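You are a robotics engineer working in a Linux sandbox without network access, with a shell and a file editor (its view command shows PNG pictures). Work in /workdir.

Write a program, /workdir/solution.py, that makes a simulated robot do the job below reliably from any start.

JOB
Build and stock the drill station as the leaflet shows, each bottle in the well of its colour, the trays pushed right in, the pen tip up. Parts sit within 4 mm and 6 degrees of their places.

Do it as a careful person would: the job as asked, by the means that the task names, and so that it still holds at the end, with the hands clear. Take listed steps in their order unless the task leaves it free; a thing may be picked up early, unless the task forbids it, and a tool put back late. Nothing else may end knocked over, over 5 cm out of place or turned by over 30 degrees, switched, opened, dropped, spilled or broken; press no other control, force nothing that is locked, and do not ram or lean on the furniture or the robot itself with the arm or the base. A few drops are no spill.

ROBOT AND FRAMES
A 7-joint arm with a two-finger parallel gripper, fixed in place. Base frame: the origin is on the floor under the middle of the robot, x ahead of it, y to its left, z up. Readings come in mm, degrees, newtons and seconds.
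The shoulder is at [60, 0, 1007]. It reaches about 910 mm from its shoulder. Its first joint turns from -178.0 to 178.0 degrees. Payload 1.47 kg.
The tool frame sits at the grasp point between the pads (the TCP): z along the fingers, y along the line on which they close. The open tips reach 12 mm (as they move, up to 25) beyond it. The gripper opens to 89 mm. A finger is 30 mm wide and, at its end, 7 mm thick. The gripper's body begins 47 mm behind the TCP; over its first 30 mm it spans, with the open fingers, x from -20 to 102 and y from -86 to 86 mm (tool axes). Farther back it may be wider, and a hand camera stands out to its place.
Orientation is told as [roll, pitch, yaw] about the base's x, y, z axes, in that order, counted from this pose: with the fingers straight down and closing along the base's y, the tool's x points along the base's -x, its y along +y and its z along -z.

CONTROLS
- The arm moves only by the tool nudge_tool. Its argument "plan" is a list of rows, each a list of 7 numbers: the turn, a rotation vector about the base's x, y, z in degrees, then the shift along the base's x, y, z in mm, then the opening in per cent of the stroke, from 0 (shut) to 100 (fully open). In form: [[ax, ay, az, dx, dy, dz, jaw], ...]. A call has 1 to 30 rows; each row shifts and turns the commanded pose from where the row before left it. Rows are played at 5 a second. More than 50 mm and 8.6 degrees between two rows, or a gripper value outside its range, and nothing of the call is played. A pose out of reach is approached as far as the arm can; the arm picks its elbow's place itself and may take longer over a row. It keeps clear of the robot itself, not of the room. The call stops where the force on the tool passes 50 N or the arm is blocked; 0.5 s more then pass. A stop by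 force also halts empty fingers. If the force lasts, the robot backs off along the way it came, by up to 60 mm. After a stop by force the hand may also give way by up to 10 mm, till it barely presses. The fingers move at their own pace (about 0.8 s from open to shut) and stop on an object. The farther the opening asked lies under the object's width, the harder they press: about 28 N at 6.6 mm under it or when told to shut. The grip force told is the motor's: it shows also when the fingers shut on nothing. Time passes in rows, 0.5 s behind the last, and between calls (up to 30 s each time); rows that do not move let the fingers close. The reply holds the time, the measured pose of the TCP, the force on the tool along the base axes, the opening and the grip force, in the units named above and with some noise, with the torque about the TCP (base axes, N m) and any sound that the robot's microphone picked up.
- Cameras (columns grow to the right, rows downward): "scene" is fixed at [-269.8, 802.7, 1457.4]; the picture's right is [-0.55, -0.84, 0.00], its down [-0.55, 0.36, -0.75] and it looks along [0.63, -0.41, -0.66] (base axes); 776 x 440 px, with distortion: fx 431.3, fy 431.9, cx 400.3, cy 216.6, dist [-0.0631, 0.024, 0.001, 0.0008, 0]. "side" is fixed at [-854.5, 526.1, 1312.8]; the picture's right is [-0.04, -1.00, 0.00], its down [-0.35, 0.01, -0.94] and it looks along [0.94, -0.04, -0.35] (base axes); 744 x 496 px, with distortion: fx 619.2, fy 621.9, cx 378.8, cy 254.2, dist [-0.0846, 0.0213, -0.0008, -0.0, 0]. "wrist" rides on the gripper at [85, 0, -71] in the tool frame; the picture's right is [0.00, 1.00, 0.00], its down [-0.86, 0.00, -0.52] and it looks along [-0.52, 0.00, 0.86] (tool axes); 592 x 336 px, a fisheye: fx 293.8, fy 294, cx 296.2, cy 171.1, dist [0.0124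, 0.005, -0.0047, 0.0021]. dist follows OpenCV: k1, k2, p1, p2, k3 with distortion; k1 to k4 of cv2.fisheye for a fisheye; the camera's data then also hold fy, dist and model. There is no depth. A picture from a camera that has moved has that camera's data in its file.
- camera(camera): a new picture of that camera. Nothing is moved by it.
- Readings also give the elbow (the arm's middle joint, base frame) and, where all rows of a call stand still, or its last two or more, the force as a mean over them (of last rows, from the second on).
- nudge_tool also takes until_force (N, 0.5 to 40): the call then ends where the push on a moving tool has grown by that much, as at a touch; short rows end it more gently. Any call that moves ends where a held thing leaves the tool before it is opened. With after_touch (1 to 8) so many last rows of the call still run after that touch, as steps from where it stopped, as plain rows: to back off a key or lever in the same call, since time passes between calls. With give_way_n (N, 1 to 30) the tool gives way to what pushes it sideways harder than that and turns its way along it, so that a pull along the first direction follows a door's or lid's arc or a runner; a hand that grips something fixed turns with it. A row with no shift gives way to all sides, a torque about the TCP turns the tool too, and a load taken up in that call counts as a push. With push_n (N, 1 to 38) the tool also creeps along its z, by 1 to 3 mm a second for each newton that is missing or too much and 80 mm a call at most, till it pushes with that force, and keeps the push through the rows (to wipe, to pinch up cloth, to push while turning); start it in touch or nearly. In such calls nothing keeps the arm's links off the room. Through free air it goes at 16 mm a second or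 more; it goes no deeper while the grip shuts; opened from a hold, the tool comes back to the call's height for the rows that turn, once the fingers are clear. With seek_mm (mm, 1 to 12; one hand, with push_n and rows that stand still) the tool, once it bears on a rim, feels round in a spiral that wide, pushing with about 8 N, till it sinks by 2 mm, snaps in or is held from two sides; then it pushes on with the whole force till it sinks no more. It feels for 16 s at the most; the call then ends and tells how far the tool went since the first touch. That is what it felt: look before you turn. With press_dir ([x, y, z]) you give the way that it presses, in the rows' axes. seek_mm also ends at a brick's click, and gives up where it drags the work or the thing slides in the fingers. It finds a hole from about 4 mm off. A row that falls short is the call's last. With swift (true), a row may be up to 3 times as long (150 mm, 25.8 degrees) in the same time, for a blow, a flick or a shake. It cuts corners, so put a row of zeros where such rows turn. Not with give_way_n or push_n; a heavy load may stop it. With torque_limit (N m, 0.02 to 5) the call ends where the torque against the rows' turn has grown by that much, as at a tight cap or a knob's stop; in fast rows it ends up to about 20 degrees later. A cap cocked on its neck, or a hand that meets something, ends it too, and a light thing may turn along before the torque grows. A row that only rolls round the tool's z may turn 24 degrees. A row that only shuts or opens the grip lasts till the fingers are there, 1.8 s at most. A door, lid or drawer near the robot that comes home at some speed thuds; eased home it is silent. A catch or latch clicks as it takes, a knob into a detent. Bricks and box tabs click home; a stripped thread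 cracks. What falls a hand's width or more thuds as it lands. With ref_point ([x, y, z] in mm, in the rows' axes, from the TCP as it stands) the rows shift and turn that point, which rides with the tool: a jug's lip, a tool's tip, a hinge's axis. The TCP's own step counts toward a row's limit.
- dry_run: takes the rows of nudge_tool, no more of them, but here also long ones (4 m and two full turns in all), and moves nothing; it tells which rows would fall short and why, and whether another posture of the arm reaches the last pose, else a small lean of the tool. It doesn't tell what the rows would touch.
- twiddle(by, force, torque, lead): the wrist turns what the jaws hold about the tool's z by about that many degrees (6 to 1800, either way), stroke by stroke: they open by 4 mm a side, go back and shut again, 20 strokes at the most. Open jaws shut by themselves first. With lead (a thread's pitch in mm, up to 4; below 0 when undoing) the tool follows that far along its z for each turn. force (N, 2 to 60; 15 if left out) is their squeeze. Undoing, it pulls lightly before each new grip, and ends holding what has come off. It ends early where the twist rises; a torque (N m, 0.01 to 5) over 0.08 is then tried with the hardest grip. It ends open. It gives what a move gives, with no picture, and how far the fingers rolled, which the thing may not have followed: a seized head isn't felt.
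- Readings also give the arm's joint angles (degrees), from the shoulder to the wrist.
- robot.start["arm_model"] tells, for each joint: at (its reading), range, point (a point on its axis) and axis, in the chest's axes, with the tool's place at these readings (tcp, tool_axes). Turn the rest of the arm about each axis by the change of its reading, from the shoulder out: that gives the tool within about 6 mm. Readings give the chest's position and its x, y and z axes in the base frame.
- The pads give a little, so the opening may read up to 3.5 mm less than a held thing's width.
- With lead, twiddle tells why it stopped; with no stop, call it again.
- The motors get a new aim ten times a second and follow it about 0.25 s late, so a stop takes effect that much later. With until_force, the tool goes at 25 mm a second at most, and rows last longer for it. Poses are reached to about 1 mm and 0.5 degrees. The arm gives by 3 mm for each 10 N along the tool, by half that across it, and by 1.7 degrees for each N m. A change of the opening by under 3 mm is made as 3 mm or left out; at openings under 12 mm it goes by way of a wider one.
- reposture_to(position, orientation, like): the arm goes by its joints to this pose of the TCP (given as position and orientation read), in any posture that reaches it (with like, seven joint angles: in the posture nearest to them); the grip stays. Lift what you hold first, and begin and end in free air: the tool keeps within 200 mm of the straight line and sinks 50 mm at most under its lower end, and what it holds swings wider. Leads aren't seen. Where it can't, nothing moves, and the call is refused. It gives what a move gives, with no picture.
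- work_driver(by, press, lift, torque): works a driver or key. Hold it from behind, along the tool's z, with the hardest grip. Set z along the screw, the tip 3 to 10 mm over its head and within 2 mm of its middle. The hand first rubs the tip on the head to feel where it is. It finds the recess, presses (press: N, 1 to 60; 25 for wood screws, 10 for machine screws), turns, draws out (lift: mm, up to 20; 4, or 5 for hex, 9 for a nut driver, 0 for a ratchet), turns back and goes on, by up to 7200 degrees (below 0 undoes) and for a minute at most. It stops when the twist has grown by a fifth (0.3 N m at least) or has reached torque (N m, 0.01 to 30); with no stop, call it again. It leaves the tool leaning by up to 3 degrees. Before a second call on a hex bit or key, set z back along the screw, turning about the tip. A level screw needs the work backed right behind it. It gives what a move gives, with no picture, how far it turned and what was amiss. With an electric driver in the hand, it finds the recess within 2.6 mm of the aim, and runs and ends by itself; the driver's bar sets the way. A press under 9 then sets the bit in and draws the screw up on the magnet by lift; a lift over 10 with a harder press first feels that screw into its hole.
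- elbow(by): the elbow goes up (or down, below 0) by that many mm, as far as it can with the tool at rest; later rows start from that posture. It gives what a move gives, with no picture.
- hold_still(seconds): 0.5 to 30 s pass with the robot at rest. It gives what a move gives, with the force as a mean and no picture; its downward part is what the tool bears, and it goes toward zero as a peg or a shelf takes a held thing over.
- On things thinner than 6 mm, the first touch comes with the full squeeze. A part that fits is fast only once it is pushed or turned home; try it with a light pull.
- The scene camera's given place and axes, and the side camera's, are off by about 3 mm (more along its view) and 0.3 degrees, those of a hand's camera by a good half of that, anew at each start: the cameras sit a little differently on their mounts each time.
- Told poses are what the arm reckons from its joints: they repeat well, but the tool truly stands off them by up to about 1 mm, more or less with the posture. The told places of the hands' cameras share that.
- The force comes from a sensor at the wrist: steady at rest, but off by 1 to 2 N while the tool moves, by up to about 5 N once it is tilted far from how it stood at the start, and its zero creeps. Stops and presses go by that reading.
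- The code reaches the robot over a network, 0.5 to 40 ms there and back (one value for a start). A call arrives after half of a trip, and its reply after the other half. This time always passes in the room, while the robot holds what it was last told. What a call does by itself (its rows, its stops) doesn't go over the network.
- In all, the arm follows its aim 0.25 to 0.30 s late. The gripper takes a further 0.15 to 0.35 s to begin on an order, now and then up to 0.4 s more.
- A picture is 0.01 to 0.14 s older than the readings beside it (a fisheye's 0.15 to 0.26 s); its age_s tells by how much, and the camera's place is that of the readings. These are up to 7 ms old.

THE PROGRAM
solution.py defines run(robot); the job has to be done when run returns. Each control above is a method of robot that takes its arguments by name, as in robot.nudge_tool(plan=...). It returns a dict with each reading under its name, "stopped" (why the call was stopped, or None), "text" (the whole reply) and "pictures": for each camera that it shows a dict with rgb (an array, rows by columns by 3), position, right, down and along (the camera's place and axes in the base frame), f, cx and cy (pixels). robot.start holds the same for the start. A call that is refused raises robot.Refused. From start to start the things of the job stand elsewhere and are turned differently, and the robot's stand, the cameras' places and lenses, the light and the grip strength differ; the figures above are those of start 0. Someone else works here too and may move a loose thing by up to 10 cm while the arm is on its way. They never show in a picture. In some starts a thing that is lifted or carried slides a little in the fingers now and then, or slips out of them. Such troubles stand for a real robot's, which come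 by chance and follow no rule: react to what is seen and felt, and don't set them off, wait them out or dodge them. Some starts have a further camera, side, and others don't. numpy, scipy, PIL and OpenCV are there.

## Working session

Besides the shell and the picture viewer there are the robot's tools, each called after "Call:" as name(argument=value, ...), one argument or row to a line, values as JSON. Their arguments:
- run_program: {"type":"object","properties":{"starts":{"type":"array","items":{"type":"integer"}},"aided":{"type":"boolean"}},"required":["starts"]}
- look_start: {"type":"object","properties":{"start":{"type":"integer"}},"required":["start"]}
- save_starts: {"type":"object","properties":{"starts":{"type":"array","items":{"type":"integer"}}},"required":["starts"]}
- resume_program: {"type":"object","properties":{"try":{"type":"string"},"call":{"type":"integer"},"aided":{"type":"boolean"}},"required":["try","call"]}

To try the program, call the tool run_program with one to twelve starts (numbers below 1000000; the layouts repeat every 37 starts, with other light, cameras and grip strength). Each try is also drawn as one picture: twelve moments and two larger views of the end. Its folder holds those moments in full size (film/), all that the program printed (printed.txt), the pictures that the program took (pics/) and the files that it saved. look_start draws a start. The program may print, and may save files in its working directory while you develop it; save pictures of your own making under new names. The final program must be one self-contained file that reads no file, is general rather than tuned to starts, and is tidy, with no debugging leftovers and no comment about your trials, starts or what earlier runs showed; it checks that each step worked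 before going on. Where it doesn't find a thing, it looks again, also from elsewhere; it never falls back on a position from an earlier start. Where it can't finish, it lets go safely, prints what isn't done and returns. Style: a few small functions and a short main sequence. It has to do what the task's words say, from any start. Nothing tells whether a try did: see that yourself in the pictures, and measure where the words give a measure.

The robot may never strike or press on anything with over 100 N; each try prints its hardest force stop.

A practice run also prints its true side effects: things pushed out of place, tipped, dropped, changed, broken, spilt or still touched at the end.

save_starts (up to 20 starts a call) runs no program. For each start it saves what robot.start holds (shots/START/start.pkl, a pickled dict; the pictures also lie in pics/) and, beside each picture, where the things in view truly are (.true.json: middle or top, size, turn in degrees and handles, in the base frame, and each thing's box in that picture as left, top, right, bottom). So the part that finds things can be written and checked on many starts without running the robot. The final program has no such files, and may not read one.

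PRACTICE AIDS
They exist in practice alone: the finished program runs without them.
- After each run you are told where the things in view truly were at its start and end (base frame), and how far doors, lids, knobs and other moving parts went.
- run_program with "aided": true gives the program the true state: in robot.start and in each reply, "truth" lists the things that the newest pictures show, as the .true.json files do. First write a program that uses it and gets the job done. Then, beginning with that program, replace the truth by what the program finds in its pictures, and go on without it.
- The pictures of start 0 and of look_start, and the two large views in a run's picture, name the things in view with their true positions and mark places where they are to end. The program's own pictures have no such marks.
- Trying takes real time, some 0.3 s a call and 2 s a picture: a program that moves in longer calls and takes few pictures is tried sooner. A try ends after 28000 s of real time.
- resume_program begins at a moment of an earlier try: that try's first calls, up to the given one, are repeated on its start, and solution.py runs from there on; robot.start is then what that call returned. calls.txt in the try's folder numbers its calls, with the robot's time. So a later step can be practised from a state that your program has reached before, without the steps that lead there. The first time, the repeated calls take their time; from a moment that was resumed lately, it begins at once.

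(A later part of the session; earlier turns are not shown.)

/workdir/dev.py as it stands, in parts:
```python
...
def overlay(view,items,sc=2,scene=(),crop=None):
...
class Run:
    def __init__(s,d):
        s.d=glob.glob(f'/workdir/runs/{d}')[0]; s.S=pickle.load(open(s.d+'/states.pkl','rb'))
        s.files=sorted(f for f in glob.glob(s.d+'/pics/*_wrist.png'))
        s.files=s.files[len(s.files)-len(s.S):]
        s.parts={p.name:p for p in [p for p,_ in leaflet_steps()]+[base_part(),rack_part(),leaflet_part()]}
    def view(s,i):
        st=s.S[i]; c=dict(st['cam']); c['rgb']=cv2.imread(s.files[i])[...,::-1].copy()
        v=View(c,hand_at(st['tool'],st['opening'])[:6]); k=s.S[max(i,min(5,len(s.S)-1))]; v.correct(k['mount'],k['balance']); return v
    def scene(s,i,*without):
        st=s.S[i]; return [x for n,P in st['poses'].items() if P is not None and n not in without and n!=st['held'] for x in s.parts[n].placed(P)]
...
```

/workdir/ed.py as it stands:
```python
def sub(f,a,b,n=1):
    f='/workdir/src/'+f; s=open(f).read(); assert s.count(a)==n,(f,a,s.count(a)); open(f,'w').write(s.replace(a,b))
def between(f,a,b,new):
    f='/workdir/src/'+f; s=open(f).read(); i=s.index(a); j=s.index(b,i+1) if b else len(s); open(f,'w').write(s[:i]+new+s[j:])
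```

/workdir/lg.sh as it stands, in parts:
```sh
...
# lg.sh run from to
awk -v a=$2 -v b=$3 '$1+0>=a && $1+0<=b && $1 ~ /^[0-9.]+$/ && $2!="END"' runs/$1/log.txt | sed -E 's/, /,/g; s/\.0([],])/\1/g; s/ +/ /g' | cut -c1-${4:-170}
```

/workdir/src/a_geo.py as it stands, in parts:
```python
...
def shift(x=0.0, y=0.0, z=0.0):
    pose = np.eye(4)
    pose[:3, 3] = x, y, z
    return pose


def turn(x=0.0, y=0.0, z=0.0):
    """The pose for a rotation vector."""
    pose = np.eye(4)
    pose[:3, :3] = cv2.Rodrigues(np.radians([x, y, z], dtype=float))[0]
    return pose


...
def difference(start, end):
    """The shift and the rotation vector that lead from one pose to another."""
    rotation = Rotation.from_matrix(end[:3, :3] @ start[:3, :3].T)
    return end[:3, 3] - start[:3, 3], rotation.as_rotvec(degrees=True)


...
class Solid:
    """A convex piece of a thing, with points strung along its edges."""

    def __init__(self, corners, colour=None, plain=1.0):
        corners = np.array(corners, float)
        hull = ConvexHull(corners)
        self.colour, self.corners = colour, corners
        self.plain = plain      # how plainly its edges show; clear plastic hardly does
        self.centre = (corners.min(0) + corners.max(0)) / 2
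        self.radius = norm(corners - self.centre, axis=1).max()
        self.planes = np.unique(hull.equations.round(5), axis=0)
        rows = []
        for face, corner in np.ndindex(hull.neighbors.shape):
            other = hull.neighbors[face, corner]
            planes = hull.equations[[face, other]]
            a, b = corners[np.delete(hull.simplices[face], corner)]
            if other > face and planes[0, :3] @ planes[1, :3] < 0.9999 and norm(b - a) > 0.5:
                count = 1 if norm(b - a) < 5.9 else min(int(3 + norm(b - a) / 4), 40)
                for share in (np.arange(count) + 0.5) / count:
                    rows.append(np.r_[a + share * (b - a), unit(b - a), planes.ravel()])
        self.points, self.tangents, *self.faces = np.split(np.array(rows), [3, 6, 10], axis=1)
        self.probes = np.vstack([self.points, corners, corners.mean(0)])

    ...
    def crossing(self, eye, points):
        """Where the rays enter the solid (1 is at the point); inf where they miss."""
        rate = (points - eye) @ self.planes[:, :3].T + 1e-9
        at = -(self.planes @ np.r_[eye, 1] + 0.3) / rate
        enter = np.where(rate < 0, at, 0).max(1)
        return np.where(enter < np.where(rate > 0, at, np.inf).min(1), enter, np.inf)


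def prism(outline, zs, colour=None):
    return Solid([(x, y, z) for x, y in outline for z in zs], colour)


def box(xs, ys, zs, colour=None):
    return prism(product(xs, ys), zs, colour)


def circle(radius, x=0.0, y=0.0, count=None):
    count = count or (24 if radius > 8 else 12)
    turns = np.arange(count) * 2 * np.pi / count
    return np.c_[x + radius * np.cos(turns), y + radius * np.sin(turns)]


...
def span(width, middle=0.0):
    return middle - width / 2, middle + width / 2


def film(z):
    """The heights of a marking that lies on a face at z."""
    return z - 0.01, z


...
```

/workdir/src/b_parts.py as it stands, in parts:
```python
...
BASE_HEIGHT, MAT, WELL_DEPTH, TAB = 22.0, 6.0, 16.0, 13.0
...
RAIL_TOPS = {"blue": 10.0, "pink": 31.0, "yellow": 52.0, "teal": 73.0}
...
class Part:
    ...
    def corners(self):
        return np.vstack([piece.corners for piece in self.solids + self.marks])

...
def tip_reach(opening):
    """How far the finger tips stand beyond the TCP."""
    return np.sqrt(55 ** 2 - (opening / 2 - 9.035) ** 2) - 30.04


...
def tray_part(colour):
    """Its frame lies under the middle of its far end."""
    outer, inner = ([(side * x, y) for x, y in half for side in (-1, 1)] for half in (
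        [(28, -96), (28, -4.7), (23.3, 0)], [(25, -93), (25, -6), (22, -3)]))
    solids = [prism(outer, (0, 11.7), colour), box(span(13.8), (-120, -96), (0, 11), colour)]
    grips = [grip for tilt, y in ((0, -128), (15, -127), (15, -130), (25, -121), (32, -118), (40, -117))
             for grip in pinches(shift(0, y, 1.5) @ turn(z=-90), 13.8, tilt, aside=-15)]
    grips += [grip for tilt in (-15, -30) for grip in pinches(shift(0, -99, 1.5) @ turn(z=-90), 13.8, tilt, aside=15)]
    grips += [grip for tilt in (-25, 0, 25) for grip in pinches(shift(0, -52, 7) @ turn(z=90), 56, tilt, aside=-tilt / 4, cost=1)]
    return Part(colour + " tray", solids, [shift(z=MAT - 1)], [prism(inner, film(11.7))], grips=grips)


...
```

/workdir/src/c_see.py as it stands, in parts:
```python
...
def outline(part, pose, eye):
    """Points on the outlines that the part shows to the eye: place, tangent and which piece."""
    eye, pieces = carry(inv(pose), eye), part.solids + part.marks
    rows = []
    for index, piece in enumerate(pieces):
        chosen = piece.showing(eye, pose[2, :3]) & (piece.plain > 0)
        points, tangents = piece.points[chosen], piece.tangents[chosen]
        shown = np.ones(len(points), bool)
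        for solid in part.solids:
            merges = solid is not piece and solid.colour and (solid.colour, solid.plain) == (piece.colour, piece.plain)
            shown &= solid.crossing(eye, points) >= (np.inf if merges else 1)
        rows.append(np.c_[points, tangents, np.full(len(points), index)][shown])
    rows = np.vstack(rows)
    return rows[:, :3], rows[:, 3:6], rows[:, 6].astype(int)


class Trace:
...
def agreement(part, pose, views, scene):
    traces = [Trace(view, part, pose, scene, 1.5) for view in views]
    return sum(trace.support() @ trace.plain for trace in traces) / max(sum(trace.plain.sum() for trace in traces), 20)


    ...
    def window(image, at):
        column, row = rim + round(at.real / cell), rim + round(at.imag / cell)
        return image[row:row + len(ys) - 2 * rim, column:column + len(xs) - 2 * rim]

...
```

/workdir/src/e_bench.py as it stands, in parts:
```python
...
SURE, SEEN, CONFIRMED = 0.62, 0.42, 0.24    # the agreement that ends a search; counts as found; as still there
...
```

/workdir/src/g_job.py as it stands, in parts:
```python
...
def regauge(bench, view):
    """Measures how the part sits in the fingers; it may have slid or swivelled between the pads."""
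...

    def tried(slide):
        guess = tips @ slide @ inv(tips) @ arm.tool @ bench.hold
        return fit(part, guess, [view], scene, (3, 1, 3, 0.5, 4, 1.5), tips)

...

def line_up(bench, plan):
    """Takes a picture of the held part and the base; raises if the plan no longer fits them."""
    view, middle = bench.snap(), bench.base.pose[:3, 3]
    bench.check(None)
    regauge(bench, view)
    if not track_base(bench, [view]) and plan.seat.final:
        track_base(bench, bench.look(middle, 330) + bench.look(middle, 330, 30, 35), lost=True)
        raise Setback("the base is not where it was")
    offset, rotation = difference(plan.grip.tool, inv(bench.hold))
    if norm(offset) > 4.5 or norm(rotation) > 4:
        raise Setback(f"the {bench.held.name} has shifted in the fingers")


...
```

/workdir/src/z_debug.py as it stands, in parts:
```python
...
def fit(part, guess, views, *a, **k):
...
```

View /workdir/a.png

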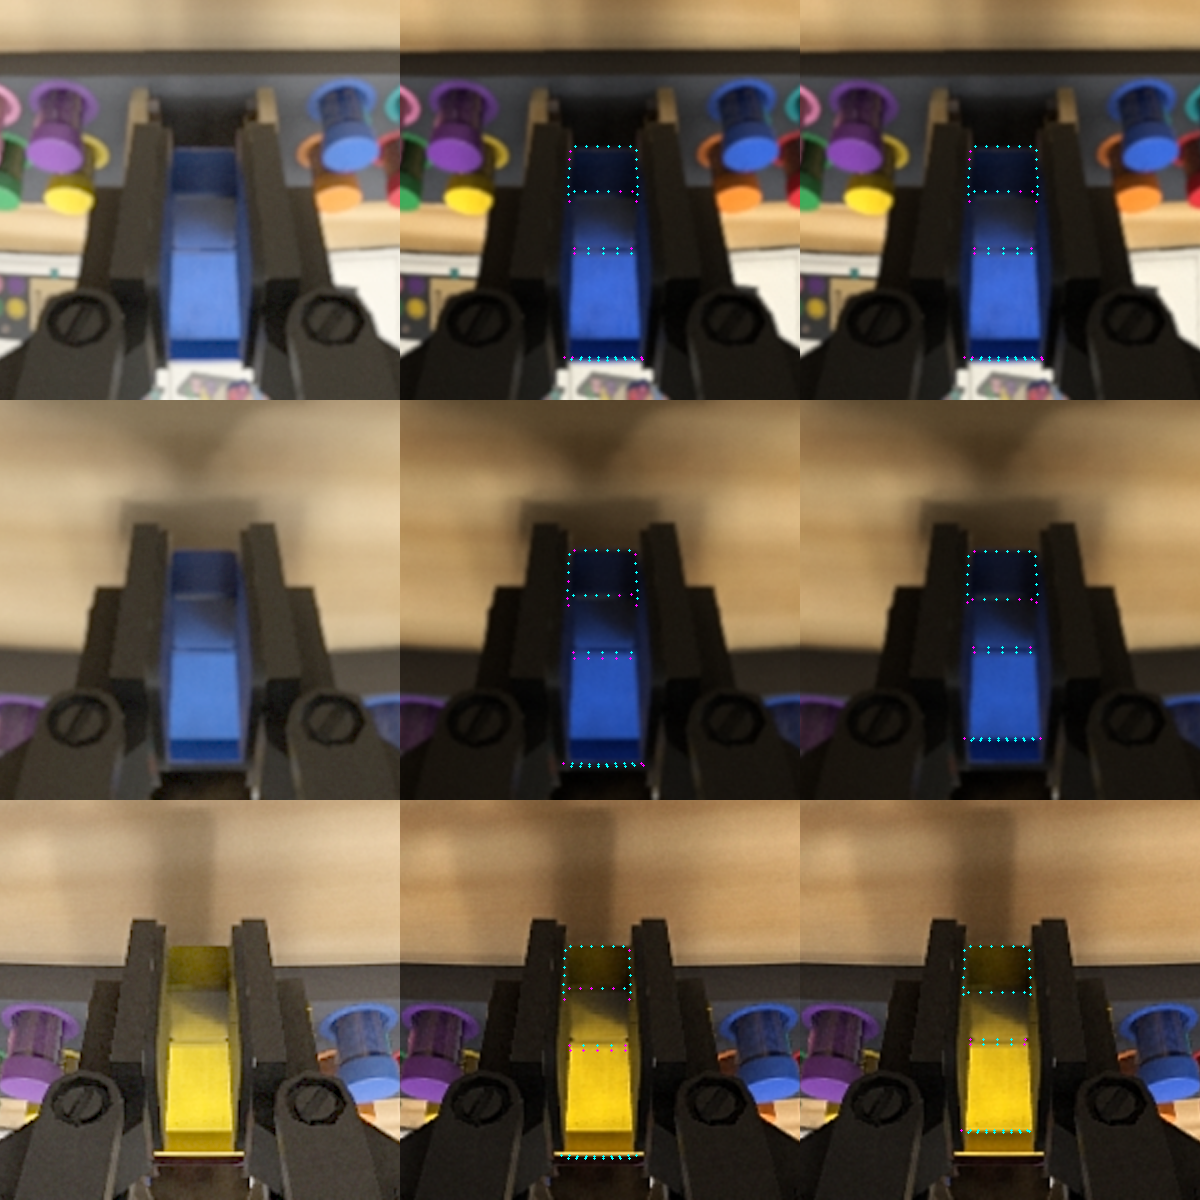

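```bash
cd /workdir && cp -r src src_022 && cat ed.py && python - <<'E'
from ed import *
sub('a_geo.py','''    def __init__(self, corners, colour=None, plain=1.0):
''','''    def __init__(self, corners, colour=None, plain=1.0, window=None):
''')
sub('a_geo.py','''        self.centre = (corners.min(0)''','''        self.window = window    # for a piece at the bottom of a hollow: the opening through which it is seen
        self.centre = (corners.min(0)''')
sub('c_see.py','''        shown = np.ones(len(points), bool)
        for solid in part.solids:
''','''        shown = piece.window.crossing(eye, points) < 1 if piece.window else np.ones(len(points), bool)
        for solid in part.solids[bool(piece.window):]:
''')
sub('b_parts.py','''    return Part(colour + " tray", solids, [shift(z=MAT - 1)], [prism(inner, film(11.7))], grips=grips)''',
'''    floor = Solid(prism(inner, film(2)).corners, window=prism(inner, (10, 12)))
    return Part(colour + " tray", solids, [shift(z=MAT - 1)], [prism(inner, film(11.7)), floor], grips=grips)''')
E
cat > t46.py <<'E'
from dev import *
# all in-hand tray pictures: regauge from the nominal hold
class A: pass
def cases(pat,what):
  for d in sorted(glob.glob('runs/'+pat)):
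    if not glob.glob(d+'/states.pkl'): continue
    R=Run(d[5:]); nominal=None
    for i,st in enumerate(R.S):
        if st['held'] is None: nominal=None
        elif what in st['held'] and st['why']=='line_up':
            if nominal is None: nominal=st['hold']
            yield R,i,st,nominal
def redo(R,i,hold):
    st=R.S[i]; b=A(); b.arm=A(); b.arm.tool=st['tool']; b.arm.opening=st['opening']; b.held=R.parts[st['held']]; b.hold=hold; sc=R.scene(i); b.scene=lambda:sc
    v=R.view(i); regauge(b,v); return b.hold,agreement(b.held,st['tool']@b.hold,[v],sc)
if __name__=='__main__':
  D=[]
  for R,i,st,nominal in cases(sys.argv[1],sys.argv[2]):
    h,s=redo(R,i,nominal); d=inv(nominal)@h; o,r=difference(np.eye(4),d)
    D.append(np.r_[o,r,s])
    if norm(o)>3.5 or s<.6: print(R.d[-11:],i,st['held'],'%.2f'%s,o.round(1),r.round(1),flush=True)
  D=np.array(D); print(len(D),'median',np.median(D,0).round(2),'p10',np.percentile(D,10,0).round(2),'p90',np.percentile(D,90,0).round(2))
E
time python t46.py '022_*' tray
```

```text
def sub(f,a,b,n=1):
    f='/workdir/src/'+f; s=open(f).read(); assert s.count(a)==n,(f,a,s.count(a)); open(f,'w').write(s.replace(a,b))
def between(f,a,b,new):
    f='/workdir/src/'+f; s=open(f).read(); i=s.index(a); j=s.index(b,i+1) if b else len(s); open(f,'w').write(s[:i]+new+s[j:])
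/022_start0 77 blue tray 0.58 [-0.4  0.3  0.5] [-0.  -0.   0.1]
/022_start0 78 blue tray 0.56 [-0.3  0.5 -0.4] [-0.6 -0.   0. ]
022_start28 96 blue tray 0.11 [-0.  0.  0.] [0. 0. 0.]
022_start28 97 blue tray 0.12 [-0.  0.  0.] [0. 0. 0.]
022_start28 101 pink tray 0.15 [0. 0. 0.] [0. 0. 0.]
022_start28 102 pink tray 0.09 [0. 0. 0.] [0. 0. 0.]
022_start28 111 yellow tray 0.07 [-0.  0.  0.] [0. 0. 0.]
022_start28 143 yellow tray 0.01 [0. 0. 0.] [0. 0. 0.]
022_start28 144 yellow tray 0.23 [0. 0. 0.] [0. 0. 0.]
022_start28 145 yellow tray 0.04 [0. 0. 0.] [0. 0. 0.]
022_start28 146 yellow tray 0.11 [0. 0. 0.] [0. 0. 0.]
022_start28 147 yellow tray 0.28 [-0.3 -0.1  2.6] [ 1.4 -0.1  0.1]
022_start28 148 yellow tray 0.06 [0. 0. 0.] [0. 0. 0.]
022_start28 149 yellow tray 0.09 [0. 0. 0.] [0. 0. 0.]
022_start28 155 yellow tray 0.25 [-0.1 -0.4  2.6] [ 1.5 -0.   0. ]
022_start28 156 yellow tray 0.01 [-0. -0. -0.] [0. 0. 0.]
022_start28 157 yellow tray 0.28 [-0.2 -0.5  1.7] [ 1.2 -0.1  0.1]
022_start28 161 teal tray 0.03 [-0.  0.  0.] [0. 0. 0.]
022_start28 162 teal tray 0.07 [-0.  0.  0.] [0. 0. 0.]
/022_start3 86 blue tray 0.71 [-0.1  3.7  1.3] [ 1.1 -0.   0. ]
/022_start3 87 blue tray 0.60 [-0.   0.9 -0.2] [-0.1 -0.   0. ]
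/022_start3 91 blue tray 0.56 [ 0.1  0.8 -0.7] [-0.5 -0.   0.1]
/022_start3 98 blue tray 0.59 [-0.1  0.7 -0.4] [-0.8 -0.   0. ]
/022_start4 86 blue tray 0.57 [ 0.4 -0.4  1.1] [ 0.5  0.  -0. ]
/022_start4 106 yellow tray 0.61 [-0.9  7.6 -4.7] [0.1 0.1 0.1]
/022_start4 107 yellow tray 0.62 [-0.5  5.1 -2.4] [0. 0. 0.]
/022_start5 86 blue tray 0.57 [0.1 0.6 0.5] [ 0.1  0.  -0. ]
/022_start6 87 blue tray 0.59 [0.1 0.2 0.4] [ 0.1 -0.   0. ]
/022_start6 88 blue tray 0.51 [-0.   0.6  2.4] [ 0.8  0.  -0. ]
/022_start6 92 pink tray 0.48 [-0.3  0.2  2.8] [ 1.1  0.  -0. ]
/022_start6 93 pink tray 0.64 [ 0.4  4.6 -6.8] [-2.1  0.  -0. ]
/022_start6 94 pink tray 0.54 [-0.2 -0.2 -1.6] [-0.9  0.  -0. ]
/022_start6 95 pink tray 0.35 [-0.1  0.1  1.8] [ 0.4  0.  -0. ]
/022_start6 100 yellow tray 0.47 [-0.1  0.2  0.2] [-0.2 -0.  -0. ]
/022_start7 83 blue tray 0.59 [0.  0.1 0.4] [ 0.1 -0.   0.1]
/022_start8 96 teal tray 0.94 [-0.  -0.1 -4.1] [-1.9 -0.   0.2]
/022_start8 97 teal tray 0.95 [-0.1 -0.6 -4. ] [-1.8 -0.   0.2]
/022_start9 81 pink tray 0.58 [ 0.  -0.3  1.2] [ 0.4 -0.   0. ]
101 median [-0.    0.1   0.29  0.11 -0.    0.01  0.71] p10 [-0.29 -0.42 -0.5  -0.25 -0.05 -0.06  0.11] p90 [0.39 0.76 1.85 0.69 0.02 0.18 0.97]
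real	0m31.796s
user	0m31.517s
sys	0m0.465s
```

```bash
cd /workdir && cat > t47.py <<'E'
from t46 import *
ims=[]
for a in sys.argv[1:]:
    r,i=a.split(':'); i=int(i)
    R,i,st,nom=[c for c in cases(r,'') if c[1]==i][0]
    h,s=redo(R,i,nom); v=R.view(i); p=R.parts[st['held']]
    v.lens['rgb']=(255*(v.lens['rgb']/255.)**.6).astype(np.uint8)
    ims.append(overlay(v,[(p,st['tool']@h)],2,R.scene(i))[172:672,392:792]); print(a,round(s,2),inv(nom)[:3,3].round(0),inv(nom)[:3,0].round(2))
while len(ims)%3: ims.append(ims[0]*0)
cv2.imwrite('a.png',np.vstack([np.hstack(ims[i:i+3]) for i in range(0,len(ims),3)])[...,::-1])
E
python t47.py 022_start28:96 022_start28:101 022_start28:161 022_start6:93 022_start6:100 022_start8:96
```

```text
022_start28:96 0.11 [  -0. -122.   30.] [-0.   -0.97 -0.26]
022_start28:101 0.15 [  -0. -122.   30.] [-0.    0.97  0.26]
022_start28:161 0.03 [  -0. -122.   29.] [-0.   -0.97 -0.26]
022_start6:93 0.64 [  -0. -122.   29.] [-0.   -0.97 -0.26]
022_start6:100 0.47 [  -0. -122.   30.] [-0.   -0.97 -0.26]
022_start8:96 0.94 [  -0. -122.   29.] [-0.    0.97  0.26]
```

View /workdir/a.png

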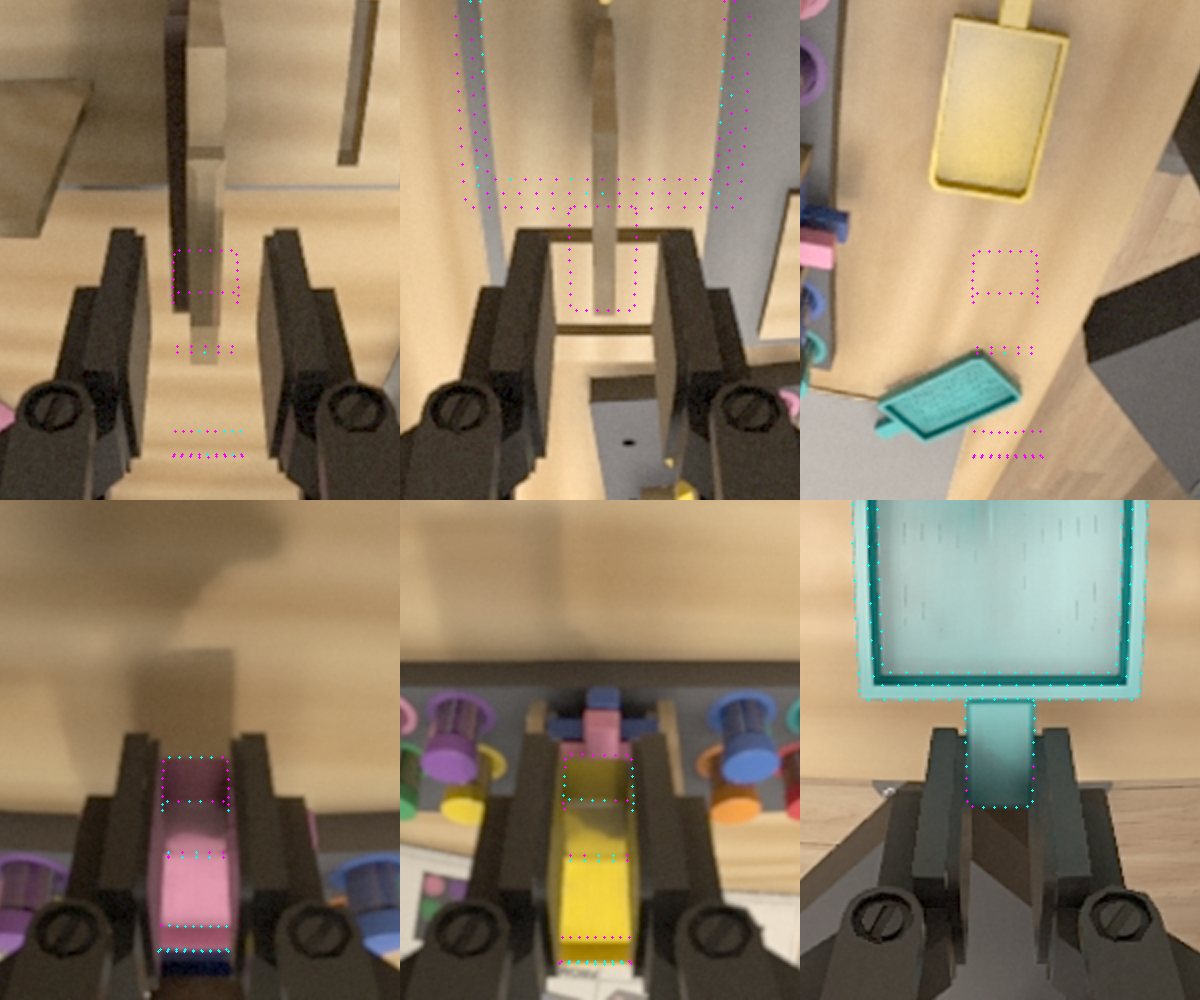

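```bash
cd /workdir && sed -i "s|s.files=sorted(f for f in glob.glob(s.d+'/pics/\*_wrist.png'))|s.files=sorted(glob.glob(s.d+'/pics/*_wrist.png'),key=lambda f:int(f.split('/')[-1].split('_')[0]))|" dev.py && cat > t48.py <<'E'
from t46 import *
C=[c for p in ('022_*',) for c in cases(p,'tray') if inv(c[3])[1,0]<0 and c[2]['opening']<20]
V=[(R.view(i),st,nom,R.scene(i)) for R,i,st,nom in C][::2]; print(len(V))
inner=[(s*x,y) for x,y in [(25,-93),(25,-6),(22,-3)] for s in (-1,1)]
for z in (1.5,2.5,3.2,4,5):
    S=[];D=[]
    for v,st,nom,sc in V:
        p=tray_part(st['held'].split()[0]); p.marks[1]=Solid(prism(inner,film(z)).corners,window=prism(inner,(10,12)))
        tips=st['tool']@shift(z=tip_reach(st['opening'])-6)
        pose,s=fit(p,st['tool']@nom,[v],sc,(3,1,3,.5,4,1.5),tips); S.append(s); D.append((inv(st['tool']@nom)@pose)[:3,3])
    print(z,np.mean(S).round(3),np.median(D,0).round(2),np.std(D,0).round(2))
E
python t48.py
```

```text
30
1.5 0.581 [0.03 0.26 0.32] [0.21 0.5  1.47]
2.5 0.599 [0.03 0.36 0.61] [0.21 0.47 1.22]
3.2 0.62 [0.03 0.39 0.54] [0.2  0.44 1.26]
4 0.638 [ 0.05  0.2  -0.03] [0.2  0.5  1.19]
5 0.596 [ 0.03  0.1  -0.41] [0.21 0.48 1.31]
```

```bash
cd /workdir && python - <<'E'
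from ed import *
sub('b_parts.py','prism(inner, film(2)).corners','prism(inner, film(4)).corners')
between('g_job.py','    def tried(slide):','def line_up','''    def tried(slide, doubt):
        guess = tips @ slide @ inv(tips) @ arm.tool @ bench.hold
        pose, score = fit(part, guess, [view], scene, (3, 1, 3, 0.5, 4, 1.5), tips)
        return pose, score - doubt

    pose, score = tried(np.eye(4), 0)
    if score < 0.75:        # a slide along the line of sight hardly shows, so the picture has to speak clearly for one
        swivels = [tried(turn(y=swivel), 0.1) for swivel in (-22, -14, -7, -3, 3, 7, 14, 22)]
        slides = [tried(shift(x, 0, z), 0.1 + radius / 70) for radius in (5, 10) for x, z in circle(radius, count=8)]
        pose, _ = max((pose, max(score, 0.42)), *swivels, *slides, key=score_of)
    if agreement(part, pose, [view], scene) > CONFIRMED:
        bench.hold = inv(arm.tool) @ pose


''')
E
(python t46.py '022_*' '' > o1.txt &  python t46.py '021_*' '' > o2.txt; wait); cat o1.txt o2.txt | awk '{ if ($0 ~ /median/) print; else print substr($0,1,100)}' | awk '!/ 0\.5[0-9] \[ *-?0\./' | head -90
```

```text
022_start10 78 blue tray 0.72 [ 0.3  4.7 -2.2] [ 0.2  0.  -0.1]
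022_start11 48 purple bottle 0.60 [ 0.7  0.5 -0.1] [0.7 0.  0. ]
022_start28 144 yellow tray 0.63 [ -0.3  -2.6 -16.5] [-9.1  0.  -0.1]
022_start28 145 yellow tray 0.71 [-0.3 -0.9 -8.5] [-4.7  0.  -0.1]
022_start28 146 yellow tray 0.63 [-0.3 -0.5 -6.6] [-3.5  0.  -0.1]
022_start28 147 yellow tray 0.71 [-0.3 -1.2 -9.3] [-5.  0. -0.]
022_start28 148 yellow tray 0.66 [ -0.1  -2.8 -17.6] [-9.3  0.  -0.1]
022_start28 149 yellow tray 0.74 [ 0.1 -0.7 -8.2] [-4.4 -0.   0.1]
022_start28 162 teal tray 0.62 [ 0.3  0.3 -8. ] [-4.9 -0.   0. ]
/022_start3 84 blue tray 0.70 [ 0.1 -1.1 -8. ] [-4.9 -0.   0. ]
/022_start4 11 red bottle 0.59 [-1.   0.1  0.4] [0.2 0.4 0. ]
/022_start4 62 pink bottle 0.49 [0.1 0.1 0.8] [ 0.6 -0.   0. ]
/022_start4 106 yellow tray 0.27 [-0.3  1.1  1. ] [0.2 0.  0. ]
/022_start4 107 yellow tray 0.62 [-0.5  5.1 -2.4] [0. 0. 0.]
/022_start6 22 orange bottle 0.57 [ 1.1  0.6 -0.4] [ 0.1 -0.8 -0.1]
/022_start6 92 pink tray 0.67 [-0.1 -0.5 -7.2] [-3.7  0.  -0.1]
/022_start6 93 pink tray 0.36 [ 0.4  0.7 -1.6] [-1. -0.  0.]
/022_start6 94 pink tray 0.67 [-0.2 -0.8 -7.4] [-3.7  0.  -0. ]
/022_start6 95 pink tray 0.31 [-0.1  0.1  2.4] [ 0.7 -0.  -0. ]
/022_start8 96 teal tray 0.97 [-0.  -0.2 -4.6] [-2.1 -0.1  0.2]
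/022_start8 97 teal tray 0.98 [-0.1 -0.7 -4.6] [-2.1 -0.1  0.2]
/022_start9 52 pink bottle 0.60 [ 0.3 -0.2  0.2] [-0.4 -0.1  0. ]
/022_start9 77 blue tray 0.71 [ 0.  -0.2 -8.1] [-4.5  0.  -0. ]
/022_start9 87 yellow tray 0.71 [ 0.2 -1.3 -8.6] [-4.6 -0.   0.1]
411 median [-0.04  0.04  0.13 -0.01 -0.02 -0.    0.78] p10 [-0.6  -0.6  -0.9  -0.72 -0.56 -0.12  0.62] p90 [0.52 0.62 0.78 0.34 0.33 0.12 0.94]
/021_start0 21 yellow bottle 0.90 [-13.3  12.3   2.2] [15.2 15.  -0.1]
/021_start0 42 blue bottle 0.60 [ 0.8  0.2 -1.6] [-0.1 -0.4  0.1]
/021_start1 82 pink tray 0.48 [0.2 0.1 0.4] [ 0.  0. -0.]
/021_start1 87 yellow tray 0.60 [0.1 0.7 1.3] [0.5 0.  0. ]
021_start16 65 pink bottle 0.46 [-0.1  0.5  0.2] [ 0.2  0.7 -0. ]
021_start16 66 pink bottle 0.47 [-0.1  0.2  0.3] [0.1 0.5 0. ]
021_start16 96 pink tray 0.38 [0.6 0.6 1.8] [ 0.5  0.  -0.1]
/021_start2 82 yellow tray 0.74 [ 0.1 -0.9 -9.2] [-4.8 -0.   0.1]
021_start24 21 red bottle 0.80 [16.6 -0.2  3. ] [  0.  -20.8  -0. ]
021_start28 16 red bottle 0.55 [ 1.7  0.2 -1.6] [ 0.2 -1.3 -0.1]
021_start28 17 red bottle 0.55 [ 1.3  0.  -1.8] [ 0.1 -1.1 -0.1]
021_start28 29 orange bottle 0.73 [ 0.6 -0.1 -5.5] [ 0.  -0.1 -0. ]
021_start28 94 yellow tray 0.60 [ -0.2  -1.3 -13.8] [-7.3  0.  -0.1]
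/021_start4 57 pink bottle 0.43 [-0.2 -0.4  0.6] [ 0.1 -0.   0. ]
/021_start4 99 yellow tray 0.79 [-0.3 -2.1 -4.6] [-2.1  0.  -0. ]
/021_start5 101 yellow tray 0.19 [0. 0. 0.] [ 0.  0. -0.]
441 median [ 0.09 -0.01  0.13  0.04 -0.02 -0.01  0.77] p10 [-0.53 -0.66 -0.84 -0.51 -0.62 -0.17  0.61] p90 [0.72 0.57 0.74 0.43 0.19 0.12 0.95]
```

```bash
cd /workdir && cat > t49.py <<'E'
from t46 import *
ims=[]
for a in sys.argv[1:]:
    r,i=a.split(':'); i=int(i)
    R,i,st,nom=[c for c in cases(r,'') if c[1]==i][0]
    v=R.view(i); p=R.parts[st['held']]; sc=R.scene(i); tips=st['tool']@shift(z=tip_reach(st['opening'])-6)
    P0,s0=fit(p,st['tool']@nom,[v],sc,(3,1,3,.5,4,1.5),tips); h,s=redo(R,i,nom)
    v.lens['rgb']=(255*(v.lens['rgb']/255.)**.6).astype(np.uint8)
    for P in (P0,st['tool']@h): ims.append(overlay(v,[(p,P)],6,sc)[1220:2016,1630:1930])
    print(a,round(s0,2),round(s,2),(inv(st['tool']@nom)@P0)[:3,3].round(1))
cv2.imwrite('a.png',np.hstack(ims)[...,::-1])
E
python t49.py 022_start9:87 022_start9:77
```

```text
022_start9:87 0.57 0.71 [ 0.3 -0.2  0.9]
022_start9:77 0.6 0.71 [0.  0.9 1.2]
```

View /workdir/a.png

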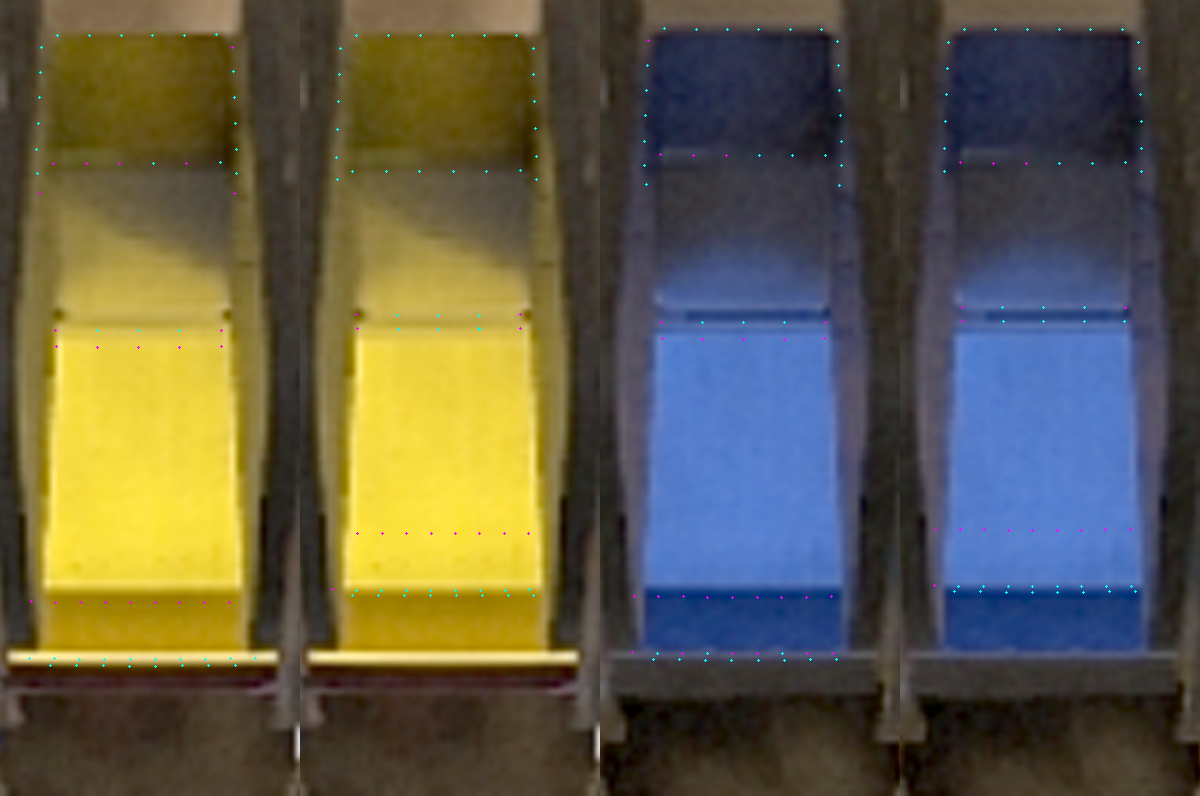

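```bash
cd /workdir && cat > t50.py <<'E'
from t46 import *
from multiprocessing import Pool
C=[c for p in ('022_*','021_*') for c in cases(p,'tray') if c[2]['opening']<20 and not(c[0].d.endswith('28') or c[0].d.endswith('t6'))]
V=[(R.view(i),st['held'],st['tool']@nom,st['tool']@shift(z=tip_reach(st['opening'])-6),R.scene(i),(3,1,3,.5,4,1.5)) for R,i,st,nom in C][::3]
n0=len(V)
for d in sorted(glob.glob('runs/022_*'))[::2]:
    R=Run(d[5:])
    for i,st in enumerate(R.S):
        if st['why']=='take' and st['fits'] and 'tray' in st['fits'][0][0] and st['fits'][0][3]>.5 and i%2:
            n,g,P,s=st['fits'][0]; V.append((R.view(i),n,P,None,R.scene(i,n),(5,5,1,.01,.01,15)))
print(n0,len(V))
def model(c,H,h,hl,fz,w,L,hw):
    outer,inner=([(s*x,y) for x,y in half for s in(-1,1)] for half in([(28,-L),(28,-4.7),(23.3,0)],[(28-w,-L+w),(28-w,-3-w),(25-w,-w)]))
    S=[prism(outer,(0,H),c),box(span(hw),(-L-hl,-L),(0,h),c)]
    return Part(c+' tray',S,[],[prism(inner,film(H)),Solid(prism(inner,film(fz)).corners,window=prism(inner,(H-1.7,H+.3)))])
def score(x):
    M={c:model(c,*x) for c in RAIL_TOPS}
    s=[fit(M[n.split()[0]],P,[v],sc,sp,piv,reaches=(4,2,1.5))[1] for v,n,P,piv,sc,sp in V]
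    return np.mean(s),np.mean(s[:n0])
x=np.array([11.7,11,24,2.6,3,96,13.8]); best=score(x); print(best)
with Pool(2) as pool:
  for step in (.6,.6,.3):
    for k in range(7):
        X=[x+d*step*np.eye(7)[k] for d in(-1,1)]; r=pool.map(score,X); j=int(r[1]>r[0])
        if r[j]>best: best,x=r[j],X[j]
    print(x.round(2),np.round(best,3),flush=True)
E
OMP_NUM_THREADS=1 python t50.py
```

```text
55 88
(np.float64(0.7989320906541182), np.float64(0.794474161774703))
[11.1 10.4 23.4  3.2  3.  95.4 13.8] [0.824 0.818]
[11.1 10.4 23.4  3.2  3.  95.4 13.8] [0.824 0.818]
[11.1 10.7 23.4  3.5  3.  95.4 13.8] [0.827 0.824]
```

```bash
cd /workdir && python - <<'E'
from ed import *
sub('b_parts.py','(0, 11.7), colour), box(span(13.8), (-120, -96), (0, 11), colour)]','(0, 11), colour), box(span(13.8), (-119.5, -96), (0, 10.7), colour)]')
sub('b_parts.py','film(4)).corners, window=prism(inner, (10, 12)))','film(3.2)).corners, window=prism(inner, (9.5, 11.3)))')
sub('b_parts.py','film(11.7)','film(11)')
E
(python t46.py '022_*' tray > o1.txt &  python t46.py '021_*' tray > o2.txt; wait); cat o1.txt o2.txt | awk '!/ 0\.5[0-9] \[ *-?0\./'
```

```text
022_start28 144 yellow tray 0.68 [ -0.3  -2.3 -15.8] [-9.  0. -0.]
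022_start28 145 yellow tray 0.77 [-0.3 -0.9 -7.6] [-4.2  0.  -0. ]
022_start28 146 yellow tray 0.64 [-0.1 -0.1 -6.1] [-3.4  0.  -0. ]
022_start28 147 yellow tray 0.65 [-0.2 -1.3 -8.4] [-4.3  0.  -0. ]
022_start28 148 yellow tray 0.69 [-0.2 -0.8 -6.7] [-3.7  0.  -0. ]
022_start28 149 yellow tray 0.85 [ 0.  -0.7 -7.4] [-3.9 -0.   0.1]
022_start28 157 yellow tray 0.65 [-0.1 -1.1 -8.7] [-4.3  0.  -0.1]
/022_start4 106 yellow tray 0.60 [-0.7  4.6 -4.2] [-0.7  0.1  0.1]
/022_start4 107 yellow tray 0.63 [-0.6  4.3 -5. ] [-0.9  0.1  0.1]
/022_start6 92 pink tray 0.66 [-0.1 -0.9 -6.3] [-3.4  0.  -0. ]
/022_start6 93 pink tray 0.39 [ 0.5  0.4 -0.8] [-0.6 -0.   0. ]
/022_start6 94 pink tray 0.68 [-0.2 -1.1 -6.4] [-3.3  0.  -0. ]
/022_start6 95 pink tray 0.25 [-0.1 -0.   2.3] [ 0.8  0.  -0. ]
/022_start8 96 teal tray 0.97 [-0.  -0.2 -4. ] [-2.2 -0.1  0.2]
/022_start8 97 teal tray 0.98 [-0.1 -0.6 -4.1] [-2.3 -0.1  0.2]
/022_start9 87 yellow tray 0.72 [ 0.1  3.8 -0.7] [ 1.  0. -0.]
/022_start9 89 yellow tray 0.71 [ 0.4 -0.6 -7.6] [-4. -0.  0.]
101 median [ 0.02  0.06  0.49  0.04 -0.01  0.03  0.77] p10 [-0.32 -0.63 -6.14 -3.33 -0.06 -0.07  0.62] p90 [0.51 0.79 1.24 0.43 0.02 0.2  0.98]
021_start16 96 pink tray 0.39 [-0.1  0.2  2.7] [ 0.9  0.  -0. ]
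021_start28 94 yellow tray 0.67 [ -0.3  -5.6 -29.1] [-14.9  -0.    0. ]
/021_start4 99 yellow tray 0.86 [-0.3  0.2 -3.6] [-1.7  0.1  0. ]
/021_start5 101 yellow tray 0.66 [ 0.6  3.6 15.8] [ 7.7 -0.  -0. ]
101 median [ 0.11  0.05  0.71  0.16 -0.01  0.02  0.75] p10 [-0.4  -0.52  0.11 -0.17 -0.06 -0.17  0.58] p90 [0.67 0.48 1.56 0.63 0.03 0.21 0.98]
```

```bash
cd /workdir && python t49.py 022_start9:89 022_start6:93
```

```text
022_start9:89 0.56 0.71 [0.1 0.3 1.8]
022_start6:93 0.39 0.39 [ 0.5  0.4 -0.8]
```

View /workdir/a.png

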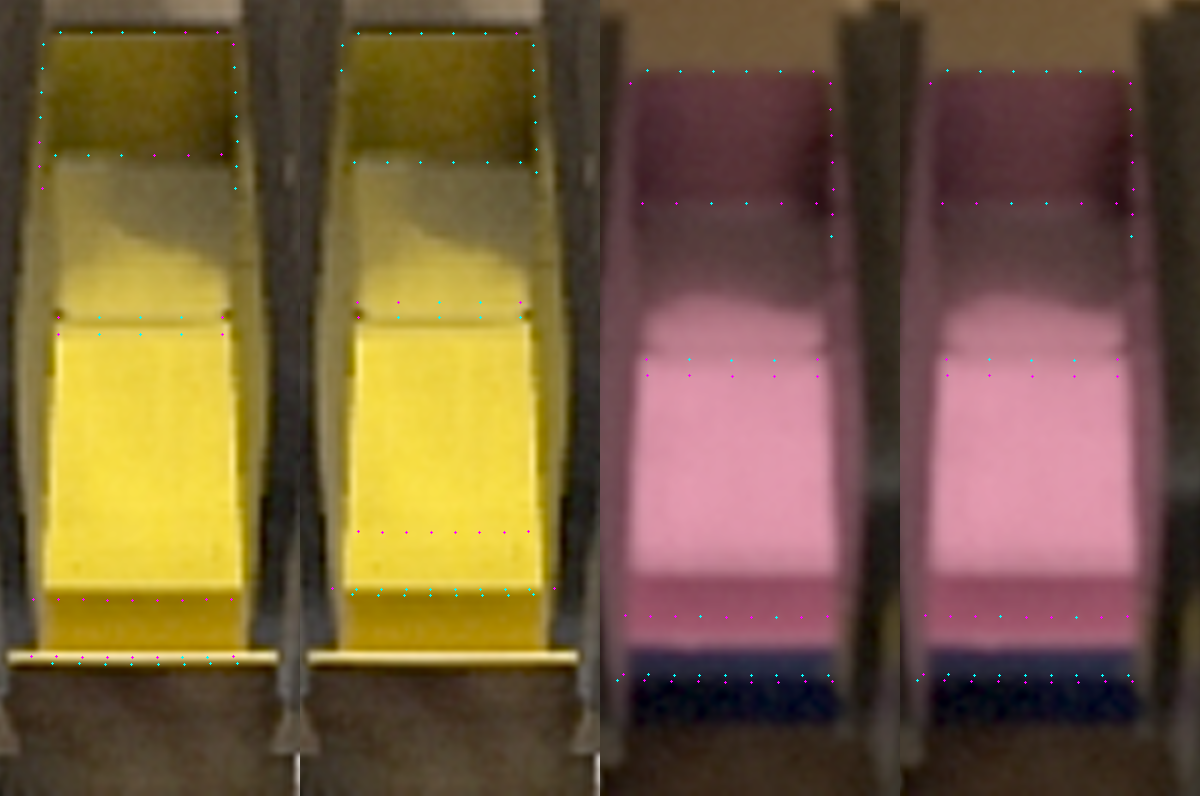

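```bash
cd /workdir && python - <<'E'
from ed import *
sub('b_parts.py','film(3.2)','film(1.8)')
E
(python t46.py '022_*' tray > o1.txt &  python t46.py '021_*' tray > o2.txt; wait); cat o1.txt o2.txt | awk '!/ 0\.5[0-9] \[ *-?0\./'; grep -E "PLAN|SETBACK|search|RAKE|ONWARD|MISFIT|INSERT|grip 0" runs/022_start28/log.txt | awk '$1>930 && $1<1420' | sed -E 's/, /,/g; s/\.0([],])/\1/g; s/ +/ /g' | cut -c1-150
```

```text
022_start28 144 yellow tray 0.67 [ -0.3  -2.3 -15.8] [-9.  0. -0.]
022_start28 145 yellow tray 0.63 [-0.3 -0.8 -7.4] [-4.  0. -0.]
022_start28 146 yellow tray 0.68 [-0.1 -0.3 -6.4] [-3.5  0.  -0. ]
022_start28 148 yellow tray 0.74 [-0.1 -1.  -7.1] [-3.9  0.  -0.1]
022_start28 149 yellow tray 0.76 [-0.1 -0.6 -7.3] [-3.8 -0.1  0.2]
/022_start4 106 yellow tray 0.60 [-0.7  4.6 -4.2] [-0.7  0.1  0.1]
/022_start4 107 yellow tray 0.63 [-0.6  4.3 -5. ] [-0.9  0.1  0.1]
/022_start6 88 blue tray 0.46 [-0.   0.4  1.1] [ 0.3  0.  -0. ]
/022_start8 96 teal tray 0.96 [-0.  -0.2 -3.6] [-2.1 -0.   0.2]
/022_start8 97 teal tray 0.98 [-0.1 -0.6 -3.7] [-2.2 -0.1  0.2]
/022_start9 88 yellow tray 0.73 [ 0.3 -1.3 -7.7] [-4.  0. -0.]
101 median [ 0.03  0.07  0.89  0.12 -0.01  0.02  0.73] p10 [-0.28 -0.59 -4.15 -2.08 -0.06 -0.08  0.57] p90 [0.53 0.82 2.07 0.82 0.03 0.23 0.98]
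/021_start0 77 blue tray 0.75 [-1.   4.   0.8] [ 1.5 -0.1  0.3]
021_start16 90 blue tray 0.43 [ 0.6 -0.3  1.1] [ 0.5  0.  -0.2]
021_start16 95 pink tray 0.48 [0.1 0.3 1.2] [ 0.6 -0.  -0. ]
021_start16 96 pink tray 0.49 [-0.1  0.3  2.7] [ 0.9  0.  -0. ]
021_start16 106 teal tray 0.47 [0.5 0.2 2.5] [ 1.   0.  -0.1]
021_start26 93 blue tray 0.56 [-1.  -0.1  2.3] [ 0.9 -0.1  0.3]
021_start28 94 yellow tray 0.65 [ -0.3  -5.7 -29.1] [-14.9  -0.    0. ]
/021_start5 81 blue tray 0.60 [-0.1  0.4  1.5] [ 0.3 -0.   0.1]
/021_start5 101 yellow tray 0.66 [ 0.6  3.6 15.8] [ 7.7 -0.  -0. ]
101 median [ 0.11  0.12  1.07  0.34 -0.01  0.02  0.75] p10 [-0.42 -0.41  0.43 -0.1  -0.05 -0.17  0.55] p90 [0.68 0.54 2.14 0.81 0.03 0.21 0.98]
 931.1 search yellow tray 3 ([-328.6,2.2,-16],'yaw -184 tilt 0.0 score 0.87')
 931.1 PLAN yellow tray PARK[30,-135,-17]up1.0 lean 0/0 cost 2.4 w 13.8 [73,40,0,78,-0,62,28] [19,-3,-0,141,-0,42,59]
 952.9 grip 0 -> 14.0 28.1 F [0,0.3,-0.2]
 985.0 search yellow tray 3 ([31,-135.4,-22],'yaw -270 tilt 0.0 score 0.88')
 985.0 PLAN yellow tray lean 15/15 cost 13.1 w 13.8 [11,4,1,131,14,55,42] [13,-48,23,165,30,49,144]
1001.6 SETBACK the fingers met something at the yellow tray
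1018.4 search yellow tray 3 ([31,-135.3,-22],'yaw -270 tilt 0.0 score 0.88')
1018.4 PLAN yellow tray lean 15/15 cost 13.1 w 13.8 [11,4,1,132,14,55,42] [13,-48,23,165,30,49,144]
1032.6 SETBACK the fingers met something at the yellow tray
1050.2 search yellow tray 3 ([31,-135.5,-22],'yaw -270 tilt 0.0 score 0.87')
1050.2 RAKE yellow tray [103.4,-88,4.2] -1.5 [-15.3,-12.9,0]
1068.2 grip 0 -> 0.0 15.9 F [0.1,0.1,-0.5]
1092.8 search yellow tray 3 ([28.5,-145.6,-22],'yaw -270 tilt 0.0 score 0.87')
1092.8 PLAN yellow tray lean 15/15 cost 13.1 w 13.8 [11,2,1,133,14,55,42] [13,-48,23,165,30,49,144]
1107.2 SETBACK the fingers met something at the yellow tray
1123.8 search yellow tray 3 ([28.7,-145.5,-22],'yaw -270 tilt 0.0 score 0.88')
1123.8 PLAN yellow tray lean 15/15 cost 13.1 w 13.8 [11,2,1,133,14,55,42] [13,-48,23,165,30,49,144]
1138.7 SETBACK the fingers met something at the yellow tray
1155.6 search yellow tray 3 ([28.7,-145.5,-22],'yaw -270 tilt 0.0 score 0.86')
1155.6 RAKE yellow tray [164.3,-132.9,4.2] -1.5 [-19.7,-3.5,0]
1172.5 grip 0 -> 0.0 23.0 F [0.4,0.3,-0.3]
1196.0 search yellow tray 3 ([13.2,-144.8,-22],'yaw 90 tilt 0.0 score 0.88')
1196.0 PLAN yellow tray lean 15/15 cost 13.3 w 13.8 [12,1,0,136,15,54,44] [13,-48,23,165,30,49,144]
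1213.2 grip 0 -> 14.0 28.3 F [-0.1,0.8,0.2]
1221.6 SETBACK the yellow tray has shifted in the fingers
1223.1 ONWARD final [0,42,52] lean 14
1224.7 SETBACK the yellow tray has shifted in the fingers
1226.0 ONWARD final [0,42,52] lean 23
1248.8 INSERT slide_in False to go 34.0 took 14
1252.3 SETBACK the yellow tray does not go in
1254.7 ONWARD final [0,42,52] lean 24
1276.9 INSERT slide_in False to go 33.5 took 13
1281.0 SETBACK the yellow tray does not go in
1283.1 ONWARD PARK [30,-75,-17] lean 24
1317.6 search yellow tray 3 ([30.9,-84.4,-22],'yaw -0 tilt 0.0 score 0.87')
1317.6 PLAN yellow tray lean 15/15 cost 15.1 w 13.8 [100,-27,-57,147,145,-37,20] [107,-31,-52,141,145,-48,27]
1336.7 grip 0 -> 14.0 28.0 F [0.4,0.2,0.3]
1342.6 SETBACK the yellow tray has shifted in the fingers
1344.1 ONWARD final [0,42,52] lean 20
1369.2 INSERT slide_in True to go -0.8 took 17
1373.8 MISFIT yellow tray 0.47 [0.6,43.2,52.3]
1373.8 PLAN teal tray lean 15/15 cost 15.7 w 13.8 [76,8,-1,126,-6,61,-17] [12,-49,24,164,30,51,144]
1390.9 grip 0 -> 14.0 27.7 F [-0.1,0.6,0.2]
1418.1 INSERT slide_in True to go -0.2 took 14
```

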